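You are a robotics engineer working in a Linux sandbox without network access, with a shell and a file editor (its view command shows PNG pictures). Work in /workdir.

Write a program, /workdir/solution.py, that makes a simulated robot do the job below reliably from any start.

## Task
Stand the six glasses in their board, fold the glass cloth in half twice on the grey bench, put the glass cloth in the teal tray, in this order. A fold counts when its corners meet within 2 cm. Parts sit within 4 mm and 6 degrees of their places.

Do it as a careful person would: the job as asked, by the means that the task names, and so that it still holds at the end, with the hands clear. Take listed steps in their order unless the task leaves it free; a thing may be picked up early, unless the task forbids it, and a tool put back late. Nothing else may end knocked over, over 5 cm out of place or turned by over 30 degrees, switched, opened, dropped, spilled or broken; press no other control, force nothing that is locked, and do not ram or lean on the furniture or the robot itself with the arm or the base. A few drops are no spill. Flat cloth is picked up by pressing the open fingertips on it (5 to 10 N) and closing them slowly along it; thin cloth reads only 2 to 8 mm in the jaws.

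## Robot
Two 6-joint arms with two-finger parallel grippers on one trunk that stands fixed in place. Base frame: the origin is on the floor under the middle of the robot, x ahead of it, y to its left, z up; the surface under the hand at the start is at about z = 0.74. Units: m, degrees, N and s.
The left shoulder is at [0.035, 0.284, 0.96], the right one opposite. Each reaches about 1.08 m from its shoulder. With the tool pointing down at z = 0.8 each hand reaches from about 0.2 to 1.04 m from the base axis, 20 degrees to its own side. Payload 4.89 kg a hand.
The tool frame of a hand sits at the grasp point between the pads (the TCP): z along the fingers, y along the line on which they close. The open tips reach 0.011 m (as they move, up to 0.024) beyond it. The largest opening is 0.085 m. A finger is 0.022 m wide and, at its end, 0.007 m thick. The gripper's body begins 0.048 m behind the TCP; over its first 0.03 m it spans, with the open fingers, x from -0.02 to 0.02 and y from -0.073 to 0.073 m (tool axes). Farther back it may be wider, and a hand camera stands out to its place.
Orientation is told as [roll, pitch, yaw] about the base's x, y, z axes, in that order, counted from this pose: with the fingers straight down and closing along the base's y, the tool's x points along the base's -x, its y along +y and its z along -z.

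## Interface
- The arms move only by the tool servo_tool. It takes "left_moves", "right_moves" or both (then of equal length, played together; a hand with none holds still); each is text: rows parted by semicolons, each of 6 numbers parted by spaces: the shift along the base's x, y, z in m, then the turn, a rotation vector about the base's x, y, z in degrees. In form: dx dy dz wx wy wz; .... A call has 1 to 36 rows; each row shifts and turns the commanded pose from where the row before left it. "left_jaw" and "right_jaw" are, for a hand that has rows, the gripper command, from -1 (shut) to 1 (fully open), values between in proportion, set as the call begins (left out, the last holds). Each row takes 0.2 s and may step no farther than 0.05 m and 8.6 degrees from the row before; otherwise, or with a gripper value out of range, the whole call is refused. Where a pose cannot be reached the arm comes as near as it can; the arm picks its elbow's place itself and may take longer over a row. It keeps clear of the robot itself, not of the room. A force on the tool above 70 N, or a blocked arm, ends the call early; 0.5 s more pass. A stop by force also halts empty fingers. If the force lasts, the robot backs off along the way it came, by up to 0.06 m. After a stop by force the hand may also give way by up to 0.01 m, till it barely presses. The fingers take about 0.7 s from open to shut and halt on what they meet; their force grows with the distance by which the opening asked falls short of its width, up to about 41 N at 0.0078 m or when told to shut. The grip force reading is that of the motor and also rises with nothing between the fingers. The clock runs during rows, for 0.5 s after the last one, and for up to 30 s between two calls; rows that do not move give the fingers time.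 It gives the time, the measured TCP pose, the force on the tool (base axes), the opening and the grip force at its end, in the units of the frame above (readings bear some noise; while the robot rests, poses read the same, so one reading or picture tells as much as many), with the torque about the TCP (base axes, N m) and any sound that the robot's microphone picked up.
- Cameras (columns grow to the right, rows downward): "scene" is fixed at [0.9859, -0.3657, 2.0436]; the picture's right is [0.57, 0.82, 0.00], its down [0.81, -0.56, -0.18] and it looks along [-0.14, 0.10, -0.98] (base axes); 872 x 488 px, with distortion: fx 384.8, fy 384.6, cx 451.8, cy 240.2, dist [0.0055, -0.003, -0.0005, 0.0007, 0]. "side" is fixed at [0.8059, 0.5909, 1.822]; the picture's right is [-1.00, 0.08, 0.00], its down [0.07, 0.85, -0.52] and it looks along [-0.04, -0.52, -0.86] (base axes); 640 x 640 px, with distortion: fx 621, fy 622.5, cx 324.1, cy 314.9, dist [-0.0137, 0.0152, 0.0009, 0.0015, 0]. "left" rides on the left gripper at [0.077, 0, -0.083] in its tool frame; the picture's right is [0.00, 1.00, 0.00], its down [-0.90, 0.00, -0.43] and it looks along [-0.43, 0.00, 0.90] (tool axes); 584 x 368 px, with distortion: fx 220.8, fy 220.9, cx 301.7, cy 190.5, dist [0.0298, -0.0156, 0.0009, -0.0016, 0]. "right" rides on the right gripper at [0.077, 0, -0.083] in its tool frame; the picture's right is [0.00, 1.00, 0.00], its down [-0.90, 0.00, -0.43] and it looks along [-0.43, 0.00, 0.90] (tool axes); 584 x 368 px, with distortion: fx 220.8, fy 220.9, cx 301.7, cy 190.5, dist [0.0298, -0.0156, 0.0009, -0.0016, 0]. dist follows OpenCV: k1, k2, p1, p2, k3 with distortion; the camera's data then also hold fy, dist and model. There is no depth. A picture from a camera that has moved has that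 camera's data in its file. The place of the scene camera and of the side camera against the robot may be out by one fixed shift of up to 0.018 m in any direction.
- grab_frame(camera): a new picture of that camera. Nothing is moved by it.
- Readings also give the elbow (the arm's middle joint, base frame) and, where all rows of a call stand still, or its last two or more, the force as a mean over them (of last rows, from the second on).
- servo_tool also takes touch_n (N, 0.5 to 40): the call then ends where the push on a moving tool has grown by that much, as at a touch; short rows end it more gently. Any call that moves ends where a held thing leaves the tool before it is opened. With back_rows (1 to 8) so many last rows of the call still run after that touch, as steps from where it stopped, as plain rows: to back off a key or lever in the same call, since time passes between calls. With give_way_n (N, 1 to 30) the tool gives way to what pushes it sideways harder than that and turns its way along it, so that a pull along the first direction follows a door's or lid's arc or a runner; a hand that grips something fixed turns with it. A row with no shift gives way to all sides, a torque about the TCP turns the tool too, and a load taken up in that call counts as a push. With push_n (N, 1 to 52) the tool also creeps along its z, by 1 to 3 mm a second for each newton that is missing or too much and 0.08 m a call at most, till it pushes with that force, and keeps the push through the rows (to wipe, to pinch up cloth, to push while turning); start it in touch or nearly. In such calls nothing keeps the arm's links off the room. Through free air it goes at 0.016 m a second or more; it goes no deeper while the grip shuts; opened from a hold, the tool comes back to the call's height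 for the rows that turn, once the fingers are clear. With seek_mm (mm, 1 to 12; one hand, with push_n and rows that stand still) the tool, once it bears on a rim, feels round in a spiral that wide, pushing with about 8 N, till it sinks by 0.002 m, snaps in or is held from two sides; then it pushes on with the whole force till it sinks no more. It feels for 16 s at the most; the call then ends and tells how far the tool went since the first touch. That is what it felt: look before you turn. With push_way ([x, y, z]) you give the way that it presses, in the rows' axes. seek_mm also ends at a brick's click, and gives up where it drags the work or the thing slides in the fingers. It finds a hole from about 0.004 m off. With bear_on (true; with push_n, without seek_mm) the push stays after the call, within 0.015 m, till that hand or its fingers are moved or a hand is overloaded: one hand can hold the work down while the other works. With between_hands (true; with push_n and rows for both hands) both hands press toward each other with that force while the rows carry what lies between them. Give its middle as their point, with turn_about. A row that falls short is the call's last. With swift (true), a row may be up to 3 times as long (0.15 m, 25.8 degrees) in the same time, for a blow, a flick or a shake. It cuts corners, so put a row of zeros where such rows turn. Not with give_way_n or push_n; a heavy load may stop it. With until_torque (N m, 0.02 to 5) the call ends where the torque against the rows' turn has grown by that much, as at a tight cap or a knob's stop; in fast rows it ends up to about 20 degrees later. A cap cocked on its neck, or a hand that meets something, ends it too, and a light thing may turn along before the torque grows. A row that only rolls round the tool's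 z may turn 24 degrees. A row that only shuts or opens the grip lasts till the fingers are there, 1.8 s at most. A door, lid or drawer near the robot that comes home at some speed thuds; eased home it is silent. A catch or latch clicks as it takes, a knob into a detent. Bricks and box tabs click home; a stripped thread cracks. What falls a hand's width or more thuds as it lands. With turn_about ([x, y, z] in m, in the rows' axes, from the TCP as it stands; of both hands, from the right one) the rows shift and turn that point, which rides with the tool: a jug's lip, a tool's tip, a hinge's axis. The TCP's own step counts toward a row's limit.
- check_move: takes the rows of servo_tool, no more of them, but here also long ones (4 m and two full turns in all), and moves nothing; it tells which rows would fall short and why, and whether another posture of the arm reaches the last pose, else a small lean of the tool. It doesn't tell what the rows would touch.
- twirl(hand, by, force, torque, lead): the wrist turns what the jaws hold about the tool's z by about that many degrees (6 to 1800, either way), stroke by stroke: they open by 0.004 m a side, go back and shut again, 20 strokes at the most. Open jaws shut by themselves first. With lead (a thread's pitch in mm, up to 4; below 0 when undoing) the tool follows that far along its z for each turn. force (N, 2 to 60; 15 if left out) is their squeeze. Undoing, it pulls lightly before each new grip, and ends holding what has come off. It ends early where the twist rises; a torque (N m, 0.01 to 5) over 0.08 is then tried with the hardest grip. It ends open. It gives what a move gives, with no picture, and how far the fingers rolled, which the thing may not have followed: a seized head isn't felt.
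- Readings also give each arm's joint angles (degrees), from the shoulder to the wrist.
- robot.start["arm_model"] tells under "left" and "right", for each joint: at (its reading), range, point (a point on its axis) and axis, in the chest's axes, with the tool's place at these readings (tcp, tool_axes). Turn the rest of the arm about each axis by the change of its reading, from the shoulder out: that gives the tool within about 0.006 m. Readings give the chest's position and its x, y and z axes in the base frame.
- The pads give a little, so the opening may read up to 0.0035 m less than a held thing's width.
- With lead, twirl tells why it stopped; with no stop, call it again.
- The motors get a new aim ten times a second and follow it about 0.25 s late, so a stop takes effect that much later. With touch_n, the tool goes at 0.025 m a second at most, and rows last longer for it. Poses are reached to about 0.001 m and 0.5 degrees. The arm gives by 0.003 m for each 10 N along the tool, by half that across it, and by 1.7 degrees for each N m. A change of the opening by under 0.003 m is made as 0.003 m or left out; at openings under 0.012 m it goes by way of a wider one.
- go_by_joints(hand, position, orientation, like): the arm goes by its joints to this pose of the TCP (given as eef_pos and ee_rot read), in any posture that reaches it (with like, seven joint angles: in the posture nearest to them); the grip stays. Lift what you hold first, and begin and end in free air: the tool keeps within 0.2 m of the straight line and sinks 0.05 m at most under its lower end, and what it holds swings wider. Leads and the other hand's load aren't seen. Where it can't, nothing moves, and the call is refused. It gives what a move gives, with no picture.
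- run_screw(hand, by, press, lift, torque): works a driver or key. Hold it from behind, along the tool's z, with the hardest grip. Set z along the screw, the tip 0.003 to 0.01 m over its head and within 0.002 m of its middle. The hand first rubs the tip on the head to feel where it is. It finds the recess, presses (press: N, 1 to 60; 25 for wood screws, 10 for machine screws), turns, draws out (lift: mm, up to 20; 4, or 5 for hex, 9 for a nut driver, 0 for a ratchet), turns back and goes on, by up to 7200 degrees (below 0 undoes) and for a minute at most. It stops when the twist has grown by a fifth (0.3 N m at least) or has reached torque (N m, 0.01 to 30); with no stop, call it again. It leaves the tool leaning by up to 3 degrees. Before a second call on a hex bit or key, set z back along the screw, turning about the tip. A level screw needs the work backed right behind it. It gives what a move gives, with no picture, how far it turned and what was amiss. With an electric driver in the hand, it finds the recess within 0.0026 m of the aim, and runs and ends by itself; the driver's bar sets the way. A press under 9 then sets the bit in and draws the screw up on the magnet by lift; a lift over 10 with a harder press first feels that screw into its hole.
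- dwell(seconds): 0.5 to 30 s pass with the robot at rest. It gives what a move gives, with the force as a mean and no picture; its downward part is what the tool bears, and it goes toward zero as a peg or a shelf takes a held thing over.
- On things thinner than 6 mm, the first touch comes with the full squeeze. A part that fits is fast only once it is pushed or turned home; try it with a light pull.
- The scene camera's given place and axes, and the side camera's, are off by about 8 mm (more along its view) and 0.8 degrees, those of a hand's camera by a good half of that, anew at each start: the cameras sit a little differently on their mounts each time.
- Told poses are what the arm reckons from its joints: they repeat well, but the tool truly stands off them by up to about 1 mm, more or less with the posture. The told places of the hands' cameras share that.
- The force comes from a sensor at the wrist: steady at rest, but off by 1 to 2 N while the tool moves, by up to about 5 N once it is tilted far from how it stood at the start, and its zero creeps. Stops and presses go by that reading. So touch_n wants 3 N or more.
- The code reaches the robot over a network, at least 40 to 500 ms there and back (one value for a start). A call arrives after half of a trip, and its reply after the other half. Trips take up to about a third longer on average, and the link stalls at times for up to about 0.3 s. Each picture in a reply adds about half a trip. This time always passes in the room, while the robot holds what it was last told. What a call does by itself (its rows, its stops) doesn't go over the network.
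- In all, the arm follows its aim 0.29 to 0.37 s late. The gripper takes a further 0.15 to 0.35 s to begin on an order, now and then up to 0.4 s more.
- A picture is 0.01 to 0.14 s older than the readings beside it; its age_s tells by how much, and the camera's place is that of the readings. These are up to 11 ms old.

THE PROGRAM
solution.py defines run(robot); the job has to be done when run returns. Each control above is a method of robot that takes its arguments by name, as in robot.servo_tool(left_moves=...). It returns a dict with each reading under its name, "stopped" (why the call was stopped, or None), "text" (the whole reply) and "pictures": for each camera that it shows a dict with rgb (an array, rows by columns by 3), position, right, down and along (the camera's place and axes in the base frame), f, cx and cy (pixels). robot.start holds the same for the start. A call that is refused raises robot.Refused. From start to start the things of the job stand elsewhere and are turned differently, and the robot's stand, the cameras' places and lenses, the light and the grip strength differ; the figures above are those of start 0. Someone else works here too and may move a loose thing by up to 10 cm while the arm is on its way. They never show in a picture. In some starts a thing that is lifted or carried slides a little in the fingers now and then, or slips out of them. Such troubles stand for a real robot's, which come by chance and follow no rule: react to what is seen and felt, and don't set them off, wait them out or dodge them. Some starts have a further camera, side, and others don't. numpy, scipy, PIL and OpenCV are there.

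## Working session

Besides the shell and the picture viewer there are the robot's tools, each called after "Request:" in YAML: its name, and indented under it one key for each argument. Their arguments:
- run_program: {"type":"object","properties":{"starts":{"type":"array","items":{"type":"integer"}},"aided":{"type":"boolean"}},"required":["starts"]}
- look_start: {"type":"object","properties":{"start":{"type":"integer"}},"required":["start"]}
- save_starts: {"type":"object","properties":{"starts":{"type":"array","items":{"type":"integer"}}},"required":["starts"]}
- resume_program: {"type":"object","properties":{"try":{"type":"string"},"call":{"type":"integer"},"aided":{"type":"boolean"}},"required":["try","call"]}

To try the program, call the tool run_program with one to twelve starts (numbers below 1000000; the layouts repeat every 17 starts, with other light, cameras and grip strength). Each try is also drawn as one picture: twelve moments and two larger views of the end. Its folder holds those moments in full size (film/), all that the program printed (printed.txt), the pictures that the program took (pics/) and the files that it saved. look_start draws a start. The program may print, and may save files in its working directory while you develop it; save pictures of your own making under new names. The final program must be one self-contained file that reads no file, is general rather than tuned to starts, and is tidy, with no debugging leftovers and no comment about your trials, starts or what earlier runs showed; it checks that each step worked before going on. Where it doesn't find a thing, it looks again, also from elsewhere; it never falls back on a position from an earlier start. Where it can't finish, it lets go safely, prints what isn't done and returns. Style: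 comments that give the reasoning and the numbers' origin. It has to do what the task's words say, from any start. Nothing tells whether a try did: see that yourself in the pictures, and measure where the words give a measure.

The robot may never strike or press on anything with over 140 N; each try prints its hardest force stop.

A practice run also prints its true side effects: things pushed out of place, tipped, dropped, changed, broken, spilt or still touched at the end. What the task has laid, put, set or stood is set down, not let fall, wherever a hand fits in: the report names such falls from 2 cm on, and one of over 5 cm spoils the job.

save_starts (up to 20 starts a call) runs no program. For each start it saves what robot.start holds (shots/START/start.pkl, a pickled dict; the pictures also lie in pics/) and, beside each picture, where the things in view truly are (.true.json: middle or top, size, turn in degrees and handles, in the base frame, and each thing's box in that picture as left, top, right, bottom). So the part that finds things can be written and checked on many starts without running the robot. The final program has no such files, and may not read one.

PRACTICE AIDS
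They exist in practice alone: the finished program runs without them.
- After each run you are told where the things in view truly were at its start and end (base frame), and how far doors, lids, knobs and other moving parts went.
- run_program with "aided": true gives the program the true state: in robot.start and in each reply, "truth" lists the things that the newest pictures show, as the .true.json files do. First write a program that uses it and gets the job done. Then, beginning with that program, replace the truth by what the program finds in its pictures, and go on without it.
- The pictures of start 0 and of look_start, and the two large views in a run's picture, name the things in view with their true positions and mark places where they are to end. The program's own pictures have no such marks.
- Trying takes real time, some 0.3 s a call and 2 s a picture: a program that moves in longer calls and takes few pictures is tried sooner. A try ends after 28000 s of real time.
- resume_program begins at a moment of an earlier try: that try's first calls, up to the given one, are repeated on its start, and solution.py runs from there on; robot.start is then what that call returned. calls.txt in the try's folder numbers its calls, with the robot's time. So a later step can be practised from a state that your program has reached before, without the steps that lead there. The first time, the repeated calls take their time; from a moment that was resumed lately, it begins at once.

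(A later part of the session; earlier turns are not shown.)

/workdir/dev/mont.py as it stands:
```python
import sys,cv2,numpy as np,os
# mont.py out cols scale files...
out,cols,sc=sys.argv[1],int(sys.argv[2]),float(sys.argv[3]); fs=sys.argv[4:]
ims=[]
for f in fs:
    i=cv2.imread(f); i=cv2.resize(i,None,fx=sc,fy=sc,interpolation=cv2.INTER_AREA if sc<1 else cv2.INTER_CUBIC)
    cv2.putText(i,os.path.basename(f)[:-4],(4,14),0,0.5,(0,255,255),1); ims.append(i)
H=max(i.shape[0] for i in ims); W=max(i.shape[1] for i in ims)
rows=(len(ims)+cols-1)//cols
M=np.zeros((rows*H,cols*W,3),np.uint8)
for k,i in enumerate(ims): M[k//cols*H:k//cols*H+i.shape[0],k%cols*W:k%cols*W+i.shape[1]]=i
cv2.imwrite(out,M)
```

View /workdir/pics/m.png

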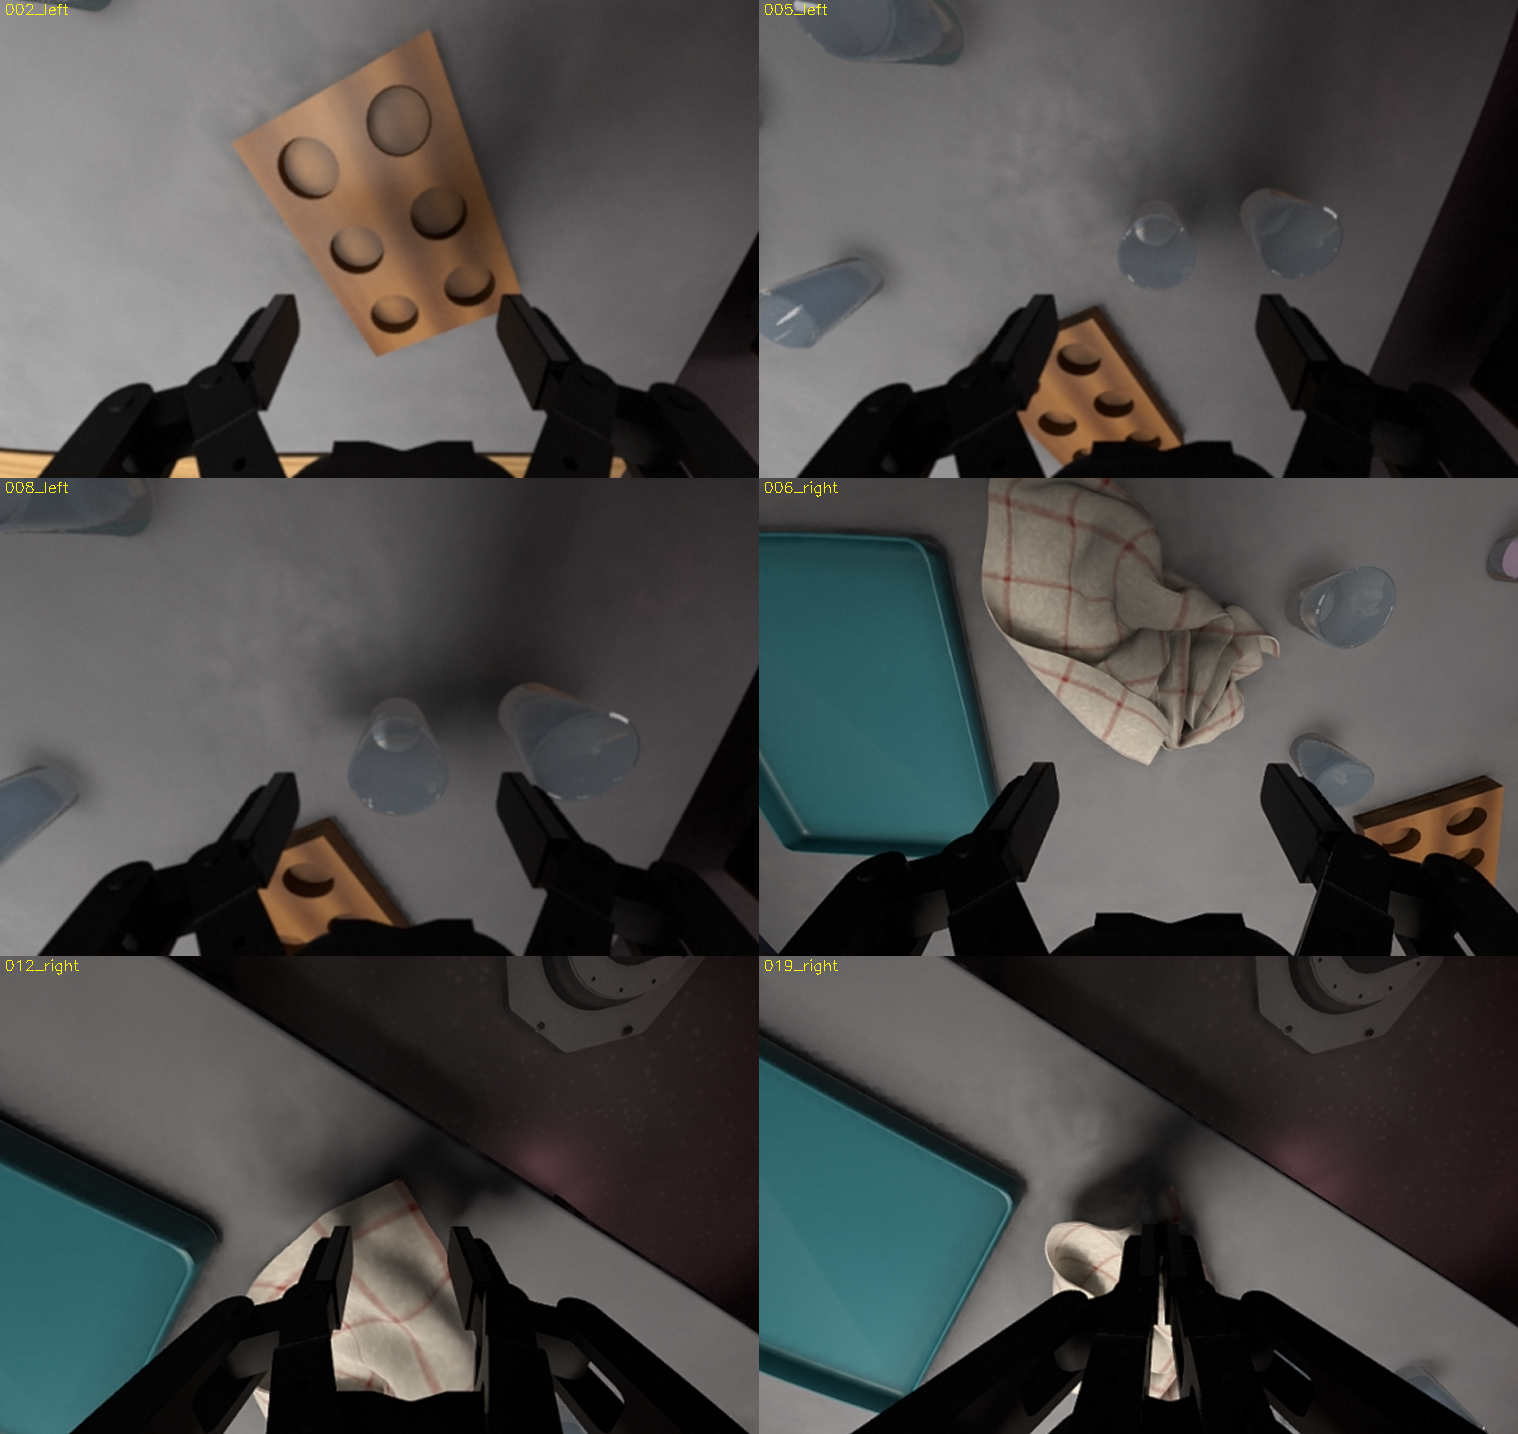

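View /workdir/pics/m2.png

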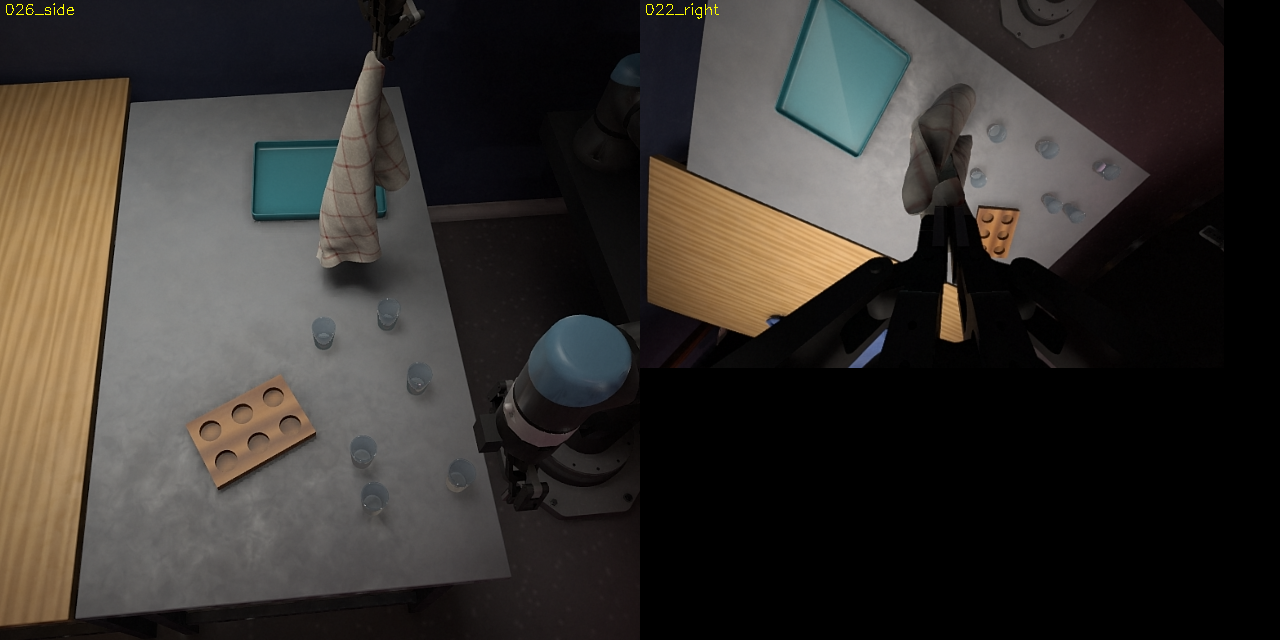

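```bash
cd /workdir; python3 - <<'E'
import json,pickle,numpy as np
np.set_printoptions(precision=4,suppress=True)
for s in range(17):
    d=pickle.load(open(f'shots/{s}/start.pkl','rb'))
    T={}
    for c in ('scene','side','left','right'):
        for t in json.load(open(f'shots/{s}/pics/000_{c}.true.json'))['things']: T[t['name']]=t
    b=T['tasting board']; a=np.radians(b['yaw']); u=np.array([np.cos(a),np.sin(a)]); v=np.array([-u[1],u[0]])
    H=np.array([b['centre'][:2]+i*0.064*u+j*0.032*v for i in(-1,0,1) for j in (-1,1)])
    m=d['arm_model']['left']; P=np.array(m['point'])
    print(s,P[0],d['arm_model']['right']['point'][0],np.sort(np.linalg.norm(H-P[0,:2],axis=1)).round(3),np.sort(np.linalg.norm(H-[0.06,-0.42],axis=1)).round(3)[-1],m['range'][6],m['range'][4], np.linalg.norm(P[4]-P[3]).round(4),np.linalg.norm(P[5]-P[4]).round(4),np.linalg.norm(P[5]-m['tcp']).round(4), d['pictures']['left']['cx'],d['pictures']['left']['dist'], d['pictures']['scene']['f'])
E
```

```text
0 [0.06 0.42 0.  ] [0.06, -0.42, 0.0] [0.803 0.849 0.85  0.894 0.899 0.94 ] 1.088 [-175.0, 175.0] [-66.0, 273.0] 0.392 0.127 0.2619 301.7 [ 0.0298 -0.0156  0.0009 -0.0016  0.    ] 384.8
1 [0.06 0.42 0.  ] [0.06, -0.42, 0.0] [0.818 0.841 0.868 0.879 0.9   0.926] 0.956 [-175.0, 175.0] [-66.0, 273.0] 0.392 0.127 0.2619 301.7 [ 0.0298 -0.0156  0.0009 -0.0016  0.    ] 348.1
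2 [0.06 0.42 0.  ] [0.06, -0.42, 0.0] [0.706 0.727 0.768 0.787 0.83  0.848] 1.14 [-175.0, 175.0] [-66.0, 273.0] 0.3921 0.1271 0.2619 301.7 [ 0.0298 -0.0156  0.0009 -0.0016  0.    ] 564.1
3 [0.06 0.42 0.  ] [0.06, -0.42, 0.0] [0.787 0.803 0.85  0.864 0.913 0.926] 1.239 [-175.0, 175.0] [-66.0, 273.0] 0.392 0.127 0.2619 301.7 [ 0.0298 -0.0156  0.0009 -0.0016  0.    ] 580.7
4 [0.06 0.42 0.  ] [0.06, -0.42, 0.0] [0.754 0.757 0.758 0.818 0.821 0.821] 1.133 [-175.0, 175.0] [-66.0, 273.0] 0.3921 0.127 0.2619 301.7 [ 0.0298 -0.0156  0.0009 -0.0016  0.    ] 401.3
5 [0.06 0.42 0.  ] [0.06, -0.42, 0.0] [0.73  0.75  0.774 0.792 0.81  0.833] 1.152 [-175.0, 175.0] [-66.0, 273.0] 0.3919 0.1269 0.2618 301.7 [ 0.0298 -0.0156  0.0009 -0.0016  0.    ] 670.8
6 [0.06 0.42 0.  ] [0.06, -0.42, 0.0] [0.74  0.741 0.745 0.804 0.805 0.808] 1.072 [-175.0, 175.0] [-66.0, 273.0] 0.392 0.1271 0.2618 301.7 [ 0.0298 -0.0156  0.0009 -0.0016  0.    ] 352.8
7 [0.06 0.42 0.  ] [0.06, -0.42, 0.0] [0.764 0.799 0.819 0.852 0.875 0.907] 1.122 [-175.0, 175.0] [-66.0, 273.0] 0.392 0.127 0.2619 301.7 [ 0.0298 -0.0156  0.0009 -0.0016  0.    ] 492.1
8 [0.06 0.42 0.  ] [0.06, -0.42, 0.0] [1.017 1.018 1.024 1.081 1.082 1.087] 1.269 [-175.0, 175.0] [-66.0, 273.0] 0.392 0.127 0.2619 301.7 [ 0.0298 -0.0156  0.0009 -0.0016  0.    ] 509.8
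9 [0.06 0.42 0.  ] [0.06, -0.42, 0.0] [0.862 0.869 0.926 0.932 0.99  0.995] 1.14 [-175.0, 175.0] [-66.0, 273.0] 0.3919 0.127 0.2619 301.7 [ 0.0298 -0.0156  0.0009 -0.0016  0.    ] 532.5
10 [0.06 0.42 0.  ] [0.06, -0.42, 0.0] [0.789 0.807 0.83  0.851 0.868 0.889] 1.015 [-175.0, 175.0] [-66.0, 273.0] 0.392 0.127 0.2619 301.7 [ 0.0298 -0.0156  0.0009 -0.0016  0.    ] 434.9
11 [0.06 0.42 0.  ] [0.06, -0.42, 0.0] [0.823 0.824 0.887 0.888 0.951 0.952] 1.122 [-175.0, 175.0] [-66.0, 273.0] 0.392 0.127 0.2619 301.7 [ 0.0298 -0.0156  0.0009 -0.0016  0.    ] 459.1
12 [0.06 0.42 0.  ] [0.06, -0.42, 0.0] [0.695 0.713 0.758 0.774 0.82  0.836] 1.067 [-175.0, 175.0] [-66.0, 273.0] 0.392 0.127 0.2619 301.7 [ 0.0298 -0.0156  0.0009 -0.0016  0.    ] 623.9
13 [0.06 0.42 0.  ] [0.06, -0.42, 0.0] [0.618 0.629 0.681 0.692 0.745 0.754] 1.063 [-175.0, 175.0] [-66.0, 273.0] 0.392 0.1269 0.2619 301.7 [ 0.0298 -0.0156  0.0009 -0.0016  0.    ] 458.5
14 [0.06 0.42 0.  ] [0.06, -0.42, 0.0] [0.802 0.847 0.849 0.892 0.895 0.938] 1.021 [-175.0, 175.0] [-66.0, 273.0] 0.392 0.127 0.262 301.7 [ 0.0298 -0.0156  0.0009 -0.0016  0.    ] 656.5
15 [0.06 0.42 0.  ] [0.06, -0.42, 0.0] [0.921 0.928 0.985 0.991 1.049 1.055] 1.3 [-175.0, 175.0] [-66.0, 273.0] 0.392 0.127 0.2619 301.7 [ 0.0298 -0.0156  0.0009 -0.0016  0.    ] 555.4
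16 [0.06 0.42 0.  ] [0.06, -0.42, 0.0] [0.876 0.888 0.904 0.94  0.95  0.965] 1.028 [-175.0, 175.0] [-66.0, 273.0] 0.3921 0.1271 0.2619 301.7 [ 0.0298 -0.0156  0.0009 -0.0016  0.    ] 487.7
```

Request:
save_starts:
  starts: [17,18,19,25,32,42,1000,1001,1002,1003,50001,50002,50003,777777,777778,777779]

```text
shots/17: start.pkl, pics/000_scene.true.json, pics/000_right.true.json, pics/000_left.true.json, pics/000_side.true.json
shots/18: start.pkl, pics/000_scene.true.json, pics/000_right.true.json, pics/000_left.true.json, pics/000_side.true.json
shots/19: start.pkl, pics/000_scene.true.json, pics/000_right.true.json, pics/000_left.true.json, pics/000_side.true.json
shots/25: start.pkl, pics/000_scene.true.json, pics/000_right.true.json, pics/000_left.true.json, pics/000_side.true.json
shots/32: start.pkl, pics/000_scene.true.json, pics/000_right.true.json, pics/000_left.true.json, pics/000_side.true.json
shots/42: start.pkl, pics/000_scene.true.json, pics/000_right.true.json, pics/000_left.true.json, pics/000_side.true.json
shots/1000: start.pkl, pics/000_scene.true.json, pics/000_right.true.json, pics/000_left.true.json, pics/000_side.true.json
shots/1001: start.pkl, pics/000_scene.true.json, pics/000_right.true.json, pics/000_left.true.json, pics/000_side.true.json
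shots/1002: start.pkl, pics/000_scene.true.json, pics/000_right.true.json, pics/000_left.true.json, pics/000_side.true.json
shots/1003: start.pkl, pics/000_scene.true.json, pics/000_right.true.json, pics/000_left.true.json, pics/000_side.true.json
shots/50001: start.pkl, pics/000_scene.true.json, pics/000_right.true.json, pics/000_left.true.json, pics/000_side.true.json
shots/50002: start.pkl, pics/000_scene.true.json, pics/000_right.true.json, pics/000_left.true.json, pics/000_side.true.json
shots/50003: start.pkl, pics/000_scene.true.json, pics/000_right.true.json, pics/000_left.true.json, pics/000_side.true.json
shots/777777: start.pkl, pics/000_scene.true.json, pics/000_right.true.json, pics/000_left.true.json, pics/000_side.true.json
shots/777778: start.pkl, pics/000_scene.true.json, pics/000_right.true.json, pics/000_left.true.json, pics/000_side.true.json
shots/777779: start.pkl, pics/000_scene.true.json, pics/000_right.true.json, pics/000_left.true.json, pics/000_side.true.json
```

```bash
cd /workdir; python3 - <<'E'
import json,pickle,numpy as np,os
for s in [0,17,1,18,2,19,8,25,42,15,32,1000,1001,1002,1003,50001,50002,50003,777777,777778,777779]:
    d=pickle.load(open(f'shots/{s}/start.pkl','rb'))
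    T={}
    for c in d['pictures']:
        for t in json.load(open(f'shots/{s}/pics/000_{c}.true.json'))['things']: T[t['name']]=t
    p=d['pictures']
    print(s,s%17,T['tasting board']['centre'][:2],T['tasting board']['yaw'],T['glass cloth']['own_corners'][3],T['grey bench']['top'],d['left_eef_pos'],p['scene']['position'],p['scene']['f'],p['left']['f'],p['left']['rgb'].shape[:2],'side' in p)
E
python3 dev/mont.py pics/m.png 3 1 shots/{17,18,19,25,32,42,1000,1001,1002,1003,50001,777777}/pics/000_left.png
```

```text
0 0 [0.894, 0.167] -154.0 [0.507, -0.246, 0.744] [0.83, -0.15, 0.74] [0.5242, 0.1996, 1.0127] [ 0.9859 -0.3657  2.0436] 384.8 220.8 (368, 584) True
17 0 [0.894, 0.167] -154.0 [0.507, -0.246, 0.744] [0.83, -0.15, 0.74] [0.6302, 0.2933, 1.0335] [ 0.9536 -0.5381  2.0029] 384.0 220.8 (368, 584) True
1 1 [0.835, 0.023] -95.0 [0.557, -0.34, 0.741] [0.78, -0.15, 0.74] [0.6197, 0.2933, 0.9812] [ 0.848  -0.4282  2.0448] 348.1 220.8 (368, 584) True
18 1 [0.835, 0.023] -95.0 [0.557, -0.341, 0.741] [0.78, -0.15, 0.74] [0.5395, 0.1514, 1.0388] [ 0.9433 -0.0731  2.0599] 670.8 220.8 (368, 584) True
2 2 [0.833, 0.342] 157.0 [0.529, -0.084, 0.741] [0.78, 0.05, 0.74] [0.671, 0.3898, 1.057] [ 0.4782 -0.1841  2.0389] 564.1 220.8 (368, 584) True
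19 2 [0.833, 0.342] 157.0 [0.529, -0.084, 0.741] [0.78, 0.05, 0.74] [0.6515, 0.4175, 1.0274] [ 0.9425 -0.2465  2.0218] 399.9 220.8 (368, 584) True
8 8 [1.088, 0.204] 81.0 [0.607, -0.096, 0.741] [0.93, -0.05, 0.74] [0.6094, 0.2582, 1.0744] [ 1.0347 -0.0872  2.0726] 509.8 220.8 (368, 584) True
25 8 [1.088, 0.204] 81.0 [0.607, -0.096, 0.741] [0.93, -0.05, 0.74] [0.5943, 0.344, 1.0671] [1.0804 0.1354 2.0498] 584.2 220.8 (368, 584) True
42 8 [1.088, 0.204] 81.0 [0.607, -0.096, 0.741] [0.93, -0.05, 0.74] [0.6261, 0.3233, 1.0626] [0.8548 0.0421 2.0841] 465.7 220.8 (368, 584) True
15 15 [1.043, 0.325] -11.0 [0.61, -0.091, 0.741] [0.93, 0.05, 0.74] [0.5772, 0.3113, 1.0558] [0.9774 0.1701 2.0733] 555.4 220.8 (368, 584) True
32 15 [1.043, 0.325] -11.0 [0.61, -0.091, 0.741] [0.93, 0.05, 0.74] [0.509, 0.3742, 1.0113] [ 1.1661 -0.1933  2.0169] 405.7 220.8 (368, 584) True
1000 14 [0.876, 0.12] -65.0 [0.615, -0.157, 0.741] [0.83, -0.05, 0.74] [0.4935, 0.2673, 1.0725] [ 0.9231 -0.0115  2.0752] 670.8 220.8 (368, 584) True
1001 15 [1.043, 0.325] -11.0 [0.61, -0.091, 0.741] [0.93, 0.05, 0.74] [0.589, 0.4724, 1.0836] [ 1.0604 -0.2931  2.0153] 358.7 220.8 (368, 584) True
1002 16 [0.9, 0.047] 78.0 [0.595, -0.318, 0.741] [0.88, -0.15, 0.74] [0.5244, 0.1979, 1.0615] [ 0.9142 -0.4027  2.0549] 340.2 220.8 (368, 584) True
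1003 0 [0.894, 0.167] -154.0 [0.507, -0.246, 0.744] [0.83, -0.15, 0.74] [0.516, 0.2187, 1.0493] [ 0.8633 -0.1345  2.0826] 667.8 220.8 (368, 584) True
50001 4 [0.838, 0.305] -98.0 [0.582, -0.183, 0.742] [0.88, -0.05, 0.74] [0.5259, 0.322, 0.996] [1.0291 0.0648 2.0594] 670.8 220.8 (368, 584) True
50002 5 [0.835, 0.333] -116.0 [0.632, -0.12, 0.741] [0.83, -0.1, 0.74] [0.6054, 0.297, 1.0184] [ 0.6256 -0.1788  2.0853] 660.4 220.8 (368, 584) True
50003 6 [0.811, 0.241] 75.0 [0.541, -0.268, 0.749] [0.78, -0.1, 0.74] [0.6269, 0.2589, 1.0648] [ 0.9718 -0.244   2.0466] 368.9 220.8 (368, 584) True
777777 10 [0.842, 0.12] -93.0 [0.468, -0.236, 0.741] [0.78, -0.15, 0.74] [0.5466, 0.1226, 1.083] [0.8348 0.226  2.0177] 503.7 220.8 (368, 584) True
777778 11 [0.918, 0.196] 166.0 [0.684, -0.133, 0.741] [0.88, 0.0, 0.74] [0.673, 0.371, 1.0214] [ 1.14  -0.091  2.033] 481.5 220.8 (368, 584) True
777779 12 [0.809, 0.263] -27.0 [0.527, -0.256, 0.744] [0.78, -0.15, 0.74] [0.5763, 0.2694, 1.0836] [ 0.5024 -0.1682  2.0713] 637.1 220.8 (368, 584) True
```

View /workdir/pics/m.png

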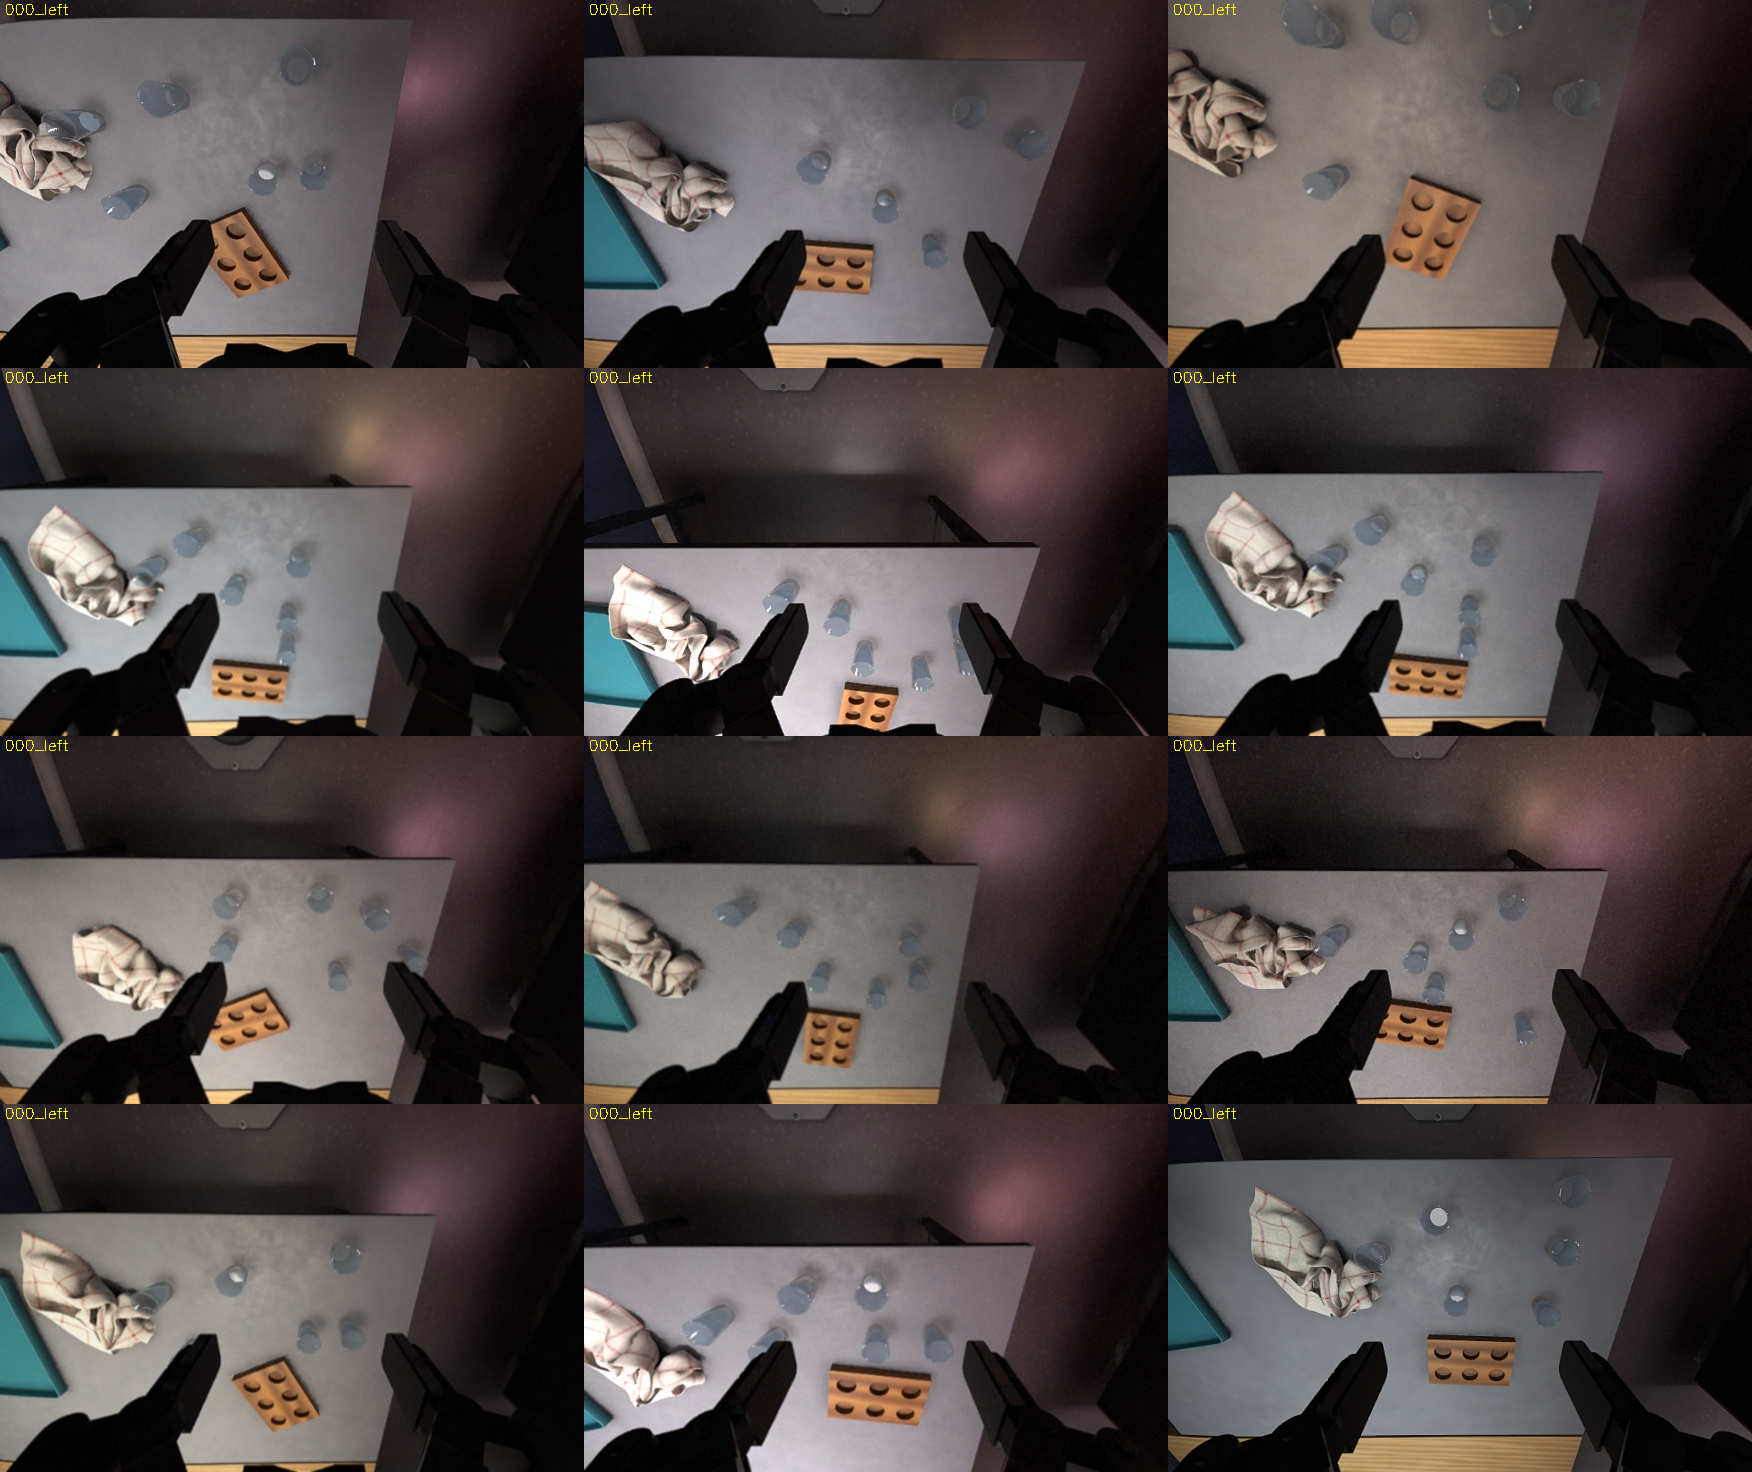

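```bash
mkdir -p /workdir/src; cd /workdir; cat > src/10_core.py <<'E'
import math

import cv2
import numpy as np
from scipy import ndimage
from scipy.optimize import least_squares
from scipy.spatial.transform import Rotation

HANDS = ("left", "right")
SIDE = {"left": 1.0, "right": -1.0}
OTHER = {"left": "right", "right": "left"}
TOP = 0.74                                  # the bench top, from the robot's description
OPEN = 0.085                                # largest opening
TOOL_DOWN = np.diag([-1.0, 1.0, -1.0])      # the tool's axes at roll = pitch = yaw = 0


class Trouble(Exception):
    """A step that cannot be done; the text says what is left undone."""


# ---------------------------------------------------------------- geometry

def norm(v):
    return float(np.linalg.norm(v))


def unit(v):
    v = np.asarray(v, float)
    return v / max(norm(v), 1e-9)


def heading(degrees):
    return np.array([math.cos(math.radians(degrees)), math.sin(math.radians(degrees))])


def bearing(v):
    return math.degrees(math.atan2(v[1], v[0]))


def across(v):
    return np.array([-v[1], v[0]])


def wrap(degrees, period=360.0):
    return (degrees + period / 2) % period - period / 2


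def at(xy, z):
    """Points of the plane (one or many) lifted to height z."""
    xy = np.asarray(xy, float)[..., :2]
    return np.concatenate([xy, np.broadcast_to(np.asarray(z, float), xy.shape[:-1])[..., None]], -1)


def pose(xy, z, yaw=0.0, pitch=0.0, roll=0.0):
    """A hand's pose: x, y, z, roll, pitch, yaw. The yaw is not wrapped: it tells which way round to turn."""
    return np.array([xy[0], xy[1], z, roll, pitch, yaw], float)


def axes(p):
    """The tool's axes (columns) at a pose."""
    return Rotation.from_euler("xyz", p[3:], degrees=True).as_matrix() @ TOOL_DOWN


def raised(p, dz):
    return p + np.array([0, 0, dz, 0, 0, 0])


# ---------------------------------------------------------------- the arms

class Linkage:
    """Reach of one arm in the posture that it starts in, from the link lengths in arm_model."""

    def __init__(self, hand, start):
        model = start["arm_model"][hand]
        points = np.array(model["point"]) + start["chest position"]
        self.side = SIDE[hand]
        self.base = points[0]
        lift_axis = np.array(model["axis"][1])
        upper = points[3] - points[1]
        self.span = norm(upper - lift_axis * (upper @ lift_axis)) + norm(points[4] - points[3])
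        self.offset = norm(points[5] - points[4])
        to_tcp = np.array(model["tcp"]) + start["chest position"] - points[5]
        self.tool = abs(to_tcp @ np.array(model["axis"][6]))
        self.knuckle = math.sqrt(to_tcp @ to_tcp - self.tool ** 2)

    def solve(self, p):
        """Spare reach (m), bearing of the arm's plane and place of the first wrist joint at a pose."""
        z = axes(p)[:, 2]
        wrist = p[:3] - self.tool * z
        out = (wrist - self.base)[:2]
        turn = bearing(out) + self.side * math.degrees(math.asin(min(1.0, self.offset / norm(out))))
        normal = at(across(heading(turn)), 0.0)
        joint = wrist - self.knuckle * unit(np.cross(z, normal)) + self.side * self.offset * normal
        return self.span - norm(joint - self.base), turn, joint

    def reaches(self, p, spare=0.012):
        """True if the elbow stays a little bent and the last joint within 170 of its 175 degrees."""
        left_over, turn, _ = self.solve(p)
        return left_over >= spare and abs(p[5] - turn) <= 170.0


class Arms:
    """Moves both hands along way points and keeps the newest readings."""

    def __init__(self, robot):
        self.robot = robot
        self.reading = robot.start
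        self.linkage = {h: Linkage(h, robot.start) for h in HANDS}
        self.aim = {h: self.measured(h, 0.0) for h in HANDS}

    def measured(self, hand, near_yaw=None):
        p = np.array(list(self.reading[hand + "_eef_pos"]) + list(self.reading[hand + "_ee_rot"]), float)
        near_yaw = self.aim[hand][5] if near_yaw is None else near_yaw
        p[5] = near_yaw + wrap(p[5] - near_yaw)
        return p

    def width(self, hand):
        return self.reading[hand + "_grip_width"]

    def force(self, hand):
        return np.array(self.reading.get(hand + "_mean force", self.reading[hand + "_contact_force"]))

    def go(self, ways, speed=0.22, opening=None, wait=0, ease=True, **options):
        """Moves the hands through their way points together; returns why it was stopped, or None.

        ways maps a hand to one pose or a list of poses (lists of equal length). speed is in m/s,
        opening (m, by hand) is set as the move begins, wait adds so many rows at rest.
        """
        tracks = {h: np.vstack([self.aim[h], np.reshape(w, (-1, 6))]) for h, w in ways.items()}
        # A row lasts 0.2 s and may hold 0.05 m and 8.6 degrees; 7.5 leaves room for turns about two axes.
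        legs = np.max([np.maximum(np.linalg.norm(np.diff(t[:, :3], axis=0), axis=1) / (0.2 * min(speed, 0.24)),
                                  np.linalg.norm(np.diff(t[:, 3:], axis=0), axis=1) / 7.5)
                       for t in tracks.values()], axis=0)
        knots = np.concatenate([[0.0], np.cumsum(legs + 1e-9)])
        if knots[-1] < 1e-6:
            pace = np.ones(0)
        elif ease and knots[-1] > 1.5:
            # Half steps at both ends keep what is carried from swinging.
            pace = np.array([0.5] + [1.0] * math.ceil(knots[-1] - 1.0) + [0.5])
        else:
            pace = np.ones(math.ceil(knots[-1] - 1e-6))
        marks = np.concatenate([[0.0], np.cumsum(pace) / max(pace.sum(), 1e-9) * knots[-1],
                                [knots[-1]] * (wait if len(pace) else max(wait, 1))])
        poses = {h: np.stack([np.interp(marks, knots, t[:, k]) for k in range(6)], 1) for h, t in tracks.items()}
        jaws = {h + "_jaw": float(np.clip(2 * w / OPEN - 1, -1, 1)) for h, w in (opening or {}).items()}
        for first in range(0, len(marks) - 1, 36):
            part = {h: p[first:first + 37] for h, p in poses.items()}
            rows = {h + "_moves": self.rows(p) for h, p in part.items()}
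            self.reading = self.robot.servo_tool(**rows, **jaws, **options)
            stopped = self.reading["stopped"]
            for h, p in part.items():
                self.aim[h] = p[-1].copy()
                if stopped or "push_n" in options:
                    # The robot has put the commanded pose where the tool got to, less the arm's give
                    # of 0.3 mm for each newton.
                    self.aim[h][:3] = self.measured(h)[:3]
                    self.aim[h][2] -= 0.0003 * max(0.0, self.force(h)[2])
                    if stopped and np.ptp(p[:, 3:], axis=0).max() > 0.1:
                        self.aim[h][3:] = self.measured(h)[3:]
            if stopped:
                return stopped
            jaws = {}
        return None

    @staticmethod
    def rows(poses):
        turns = Rotation.from_euler("xyz", poses[:, 3:], degrees=True)
        steps = np.hstack([np.diff(poses[:, :3], axis=0), (turns[1:] * turns[:-1].inv()).as_rotvec(degrees=True)])
        return ";".join(" ".join("%.6f" % v for v in step) for step in steps)

    def grip(self, opening, wait=5, **options):
        """Sets the opening of the hands named, at rest."""
        return self.go({h: self.aim[h] for h in opening}, opening=opening, wait=wait, **options)

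    def resync(self, hands=HANDS):
        """Takes the resting pose in free air as the commanded one, so that errors do not add up."""
        for h in hands:
            self.aim[h] = self.measured(h)
E
cat > src/20_cam.py <<'E'


# ---------------------------------------------------------------- the cameras

class View:
    """One picture with its camera. mount corrects the told place: a shift and a turn in the camera's axes."""

    def __init__(self, name, picture, mount):
        self.name = name
        self.rgb = np.asarray(picture["rgb"])[..., :3].astype(np.float32)
        self.size = np.array(self.rgb.shape[1::-1])
        self.focal = np.array([picture["f"], picture.get("fy", picture["f"])], float)
        self.centre = np.array([picture["cx"], picture["cy"]], float)
        self.dist = np.array(picture.get("dist", np.zeros(5)), float)
        self.told_place = np.array(picture["position"], float)
        told = np.stack([picture["right"], picture["down"], picture["along"]], 1)
        self.told_axes = Rotation.from_matrix(told).as_matrix()
        self.set_mount(mount)

    def set_mount(self, mount):
        self.place = self.told_place + self.told_axes @ mount[:3]
        self.axes = self.told_axes @ Rotation.from_rotvec(mount[3:]).as_matrix()

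    def project(self, points):
        """Pixels of points; those behind the camera or far outside its field go off the picture."""
        q = (np.asarray(points, float) - self.place) @ self.axes
        depth = np.maximum(q[..., 2], 1e-6)
        x, y = q[..., 0] / depth, q[..., 1] / depth
        r2 = x * x + y * y
        k1, k2, p1, p2, k3 = self.dist
        s = np.minimum(r2, 3.0)
        radial = 1 + s * (k1 + s * (k2 + s * k3))
        pixel = np.stack([x * radial + 2 * p1 * x * y + p2 * (r2 + 2 * x * x),
                          y * radial + p1 * (r2 + 2 * y * y) + 2 * p2 * x * y], -1) * self.focal + self.centre
        return np.where((r2 < 6.0)[..., None], pixel, -1000.0)

    def rays(self, pixels):
        pixels = np.asarray(pixels, float)
        flat = ((pixels - self.centre) / self.focal).reshape(-1, 1, 2)
        flat = cv2.undistortPoints(flat, np.eye(3), self.dist).reshape(pixels.shape)
        return at(flat, 1.0) @ self.axes.T

    def on_plane(self, pixels, z):
        """Where the rays of pixels meet the level plane at height z."""
        ray = self.rays(pixels)
        return self.place[:2] + ray[..., :2] * (z - self.place[2]) / np.minimum(ray[..., 2:], -1e-3)

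    def sample(self, image, pixels):
        """Values of an image of this view at pixels; zero off the picture."""
        pixels = np.asarray(pixels, np.float32)
        flat = pixels.reshape(-1, 2)
        count = len(flat)
        flat = np.vstack([flat, np.zeros((-count % 1024, 2), np.float32)]).reshape(-1, 1024, 2)
        got = cv2.remap(np.asarray(image, np.float32), flat, None, cv2.INTER_LINEAR)
        return got.reshape((-1,) + image.shape[2:])[:count].reshape(pixels.shape[:-1] + image.shape[2:])


class Grid:
    """Square cells on a level plane; an image on it has x down its rows and y along its columns."""

    def __init__(self, low, high, cell):
        self.low, self.cell = np.array(low, float), cell
        self.shape = tuple(np.ceil((np.array(high) - self.low) / cell).astype(int))
        self.xy = np.moveaxis(np.indices(self.shape), 0, -1) * cell + self.low

    def index(self, xy):
        return (np.asarray(xy)[..., :2] - self.low) / self.cell

    def read(self, image, xy, outside=0.0):
        where = np.moveaxis(self.index(xy), -1, 0)
        got = ndimage.map_coordinates(np.asarray(image, np.float32), where.reshape(2, -1), order=1, cval=outside)
        return got.reshape(where.shape[1:])

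    def outline(self, mask):
        """The border of the largest patch of a mask, as points of the plane, counter-clockwise."""
        borders = cv2.findContours(mask.astype(np.uint8), cv2.RETR_EXTERNAL, cv2.CHAIN_APPROX_NONE)[0]
        return max(borders, key=cv2.contourArea)[:, 0, ::-1] * self.cell + self.low

    def fill(self, polygon):
        mask = np.zeros(self.shape, np.uint8)
        cv2.fillPoly(mask, [np.round(self.index(polygon)[:, ::-1] * 16).astype(np.int32)], 1, shift=4)
        return mask.astype(bool)
E
cat > dev/lib.py <<'E'
import glob,json,pickle,os,sys
_src=''.join(open(f).read() for f in sorted(glob.glob('/workdir/src/[0-8]*.py')))
exec(compile(_src,'ALLSRC','exec'))
np.set_printoptions(precision=4,suppress=True,linewidth=160)
def loadpic(f):
    p=json.load(open(f[:-4]+'.json')); p['rgb']=cv2.imread(f)[...,::-1].copy(); return p
def loadview(f,mount=None):
    return View(f[:-4].split('_')[-1],loadpic(f),np.zeros(6) if mount is None else mount)
def truth(s):
    T={}; G=[]
    for c in ('scene','side','left','right'):
        for t in json.load(open(f'/workdir/shots/{s%17}/pics/000_{c}.true.json'))['things']:
            if t['name']=='tasting glass':
                if t['centre'] not in G: G.append(t['centre'])
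            else: T[t['name']]=t
    T['glasses']=np.array(G); return T
def save(f,img): cv2.imwrite('/workdir/pics/'+f,np.clip(img,0,255).astype(np.uint8)[...,::-1] if img.ndim==3 else np.clip(img,0,255).astype(np.uint8))
def tile(ims,cols):
    ims=[np.dstack([i]*3) if i.ndim==2 else i for i in ims]
    H=max(i.shape[0] for i in ims); W=max(i.shape[1] for i in ims); rows=(len(ims)+cols-1)//cols
    M=np.zeros((rows*H,cols*W,3),np.float32)
    for k,i in enumerate(ims): M[k//cols*H:k//cols*H+i.shape[0],k%cols*W:k%cols*W+i.shape[1]]=i
    return M
E
python3 - <<'E'
import sys; sys.path.insert(0,'/workdir/dev')
from lib import *
v=loadview('runs/002_start0/pics/002_left.png')
u=heading(-154); w=across(u)
g=Grid([-0.08,-0.11],[0.08,0.11],0.00025)
P=np.array([0.894,0.167])+g.xy[...,1:]*u+g.xy[...,:1]*w
a=v.sample(v.rgb,v.project(at(P,0.76)))*1.4
a[::40,:]*=0.8; a[:,::40]*=0.8
v=loadview('runs/002_start0/pics/008_left.png')
b=cv2.resize(v.rgb[150:280,250:510],None,fx=5,fy=5,interpolation=cv2.INTER_CUBIC)*2
save('m.png',tile([a,b],1))
d=pickle.load(open('shots/0/start.pkl','rb'))
for h in HANDS:
    L=Linkage(h,d); print(vars(L), L.solve(np.r_[d[h+'_eef_pos'],0,0,0]))
E
```

```text
{'side': 1.0, 'base': array([0.0601, 0.4202, 0.96  ]), 'span': 0.8170318061008697, 'offset': 0.12704444104328216, 'tool': np.float64(0.24210357999999998), 'knuckle': 0.10000618256479744} (0.32181931686163084, -11.109122701581983, array([0.4505, 0.3435, 1.2548]))
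{'side': -1.0, 'base': array([ 0.0601, -0.4198,  0.96  ]), 'span': 0.8170503545227437, 'offset': 0.12699153515096984, 'tool': np.float64(0.24198801), 'knuckle': 0.10005365068921723} (0.2858919856766665, -3.1111608021394943, array([ 0.4699, -0.4421,  1.2972]))
```

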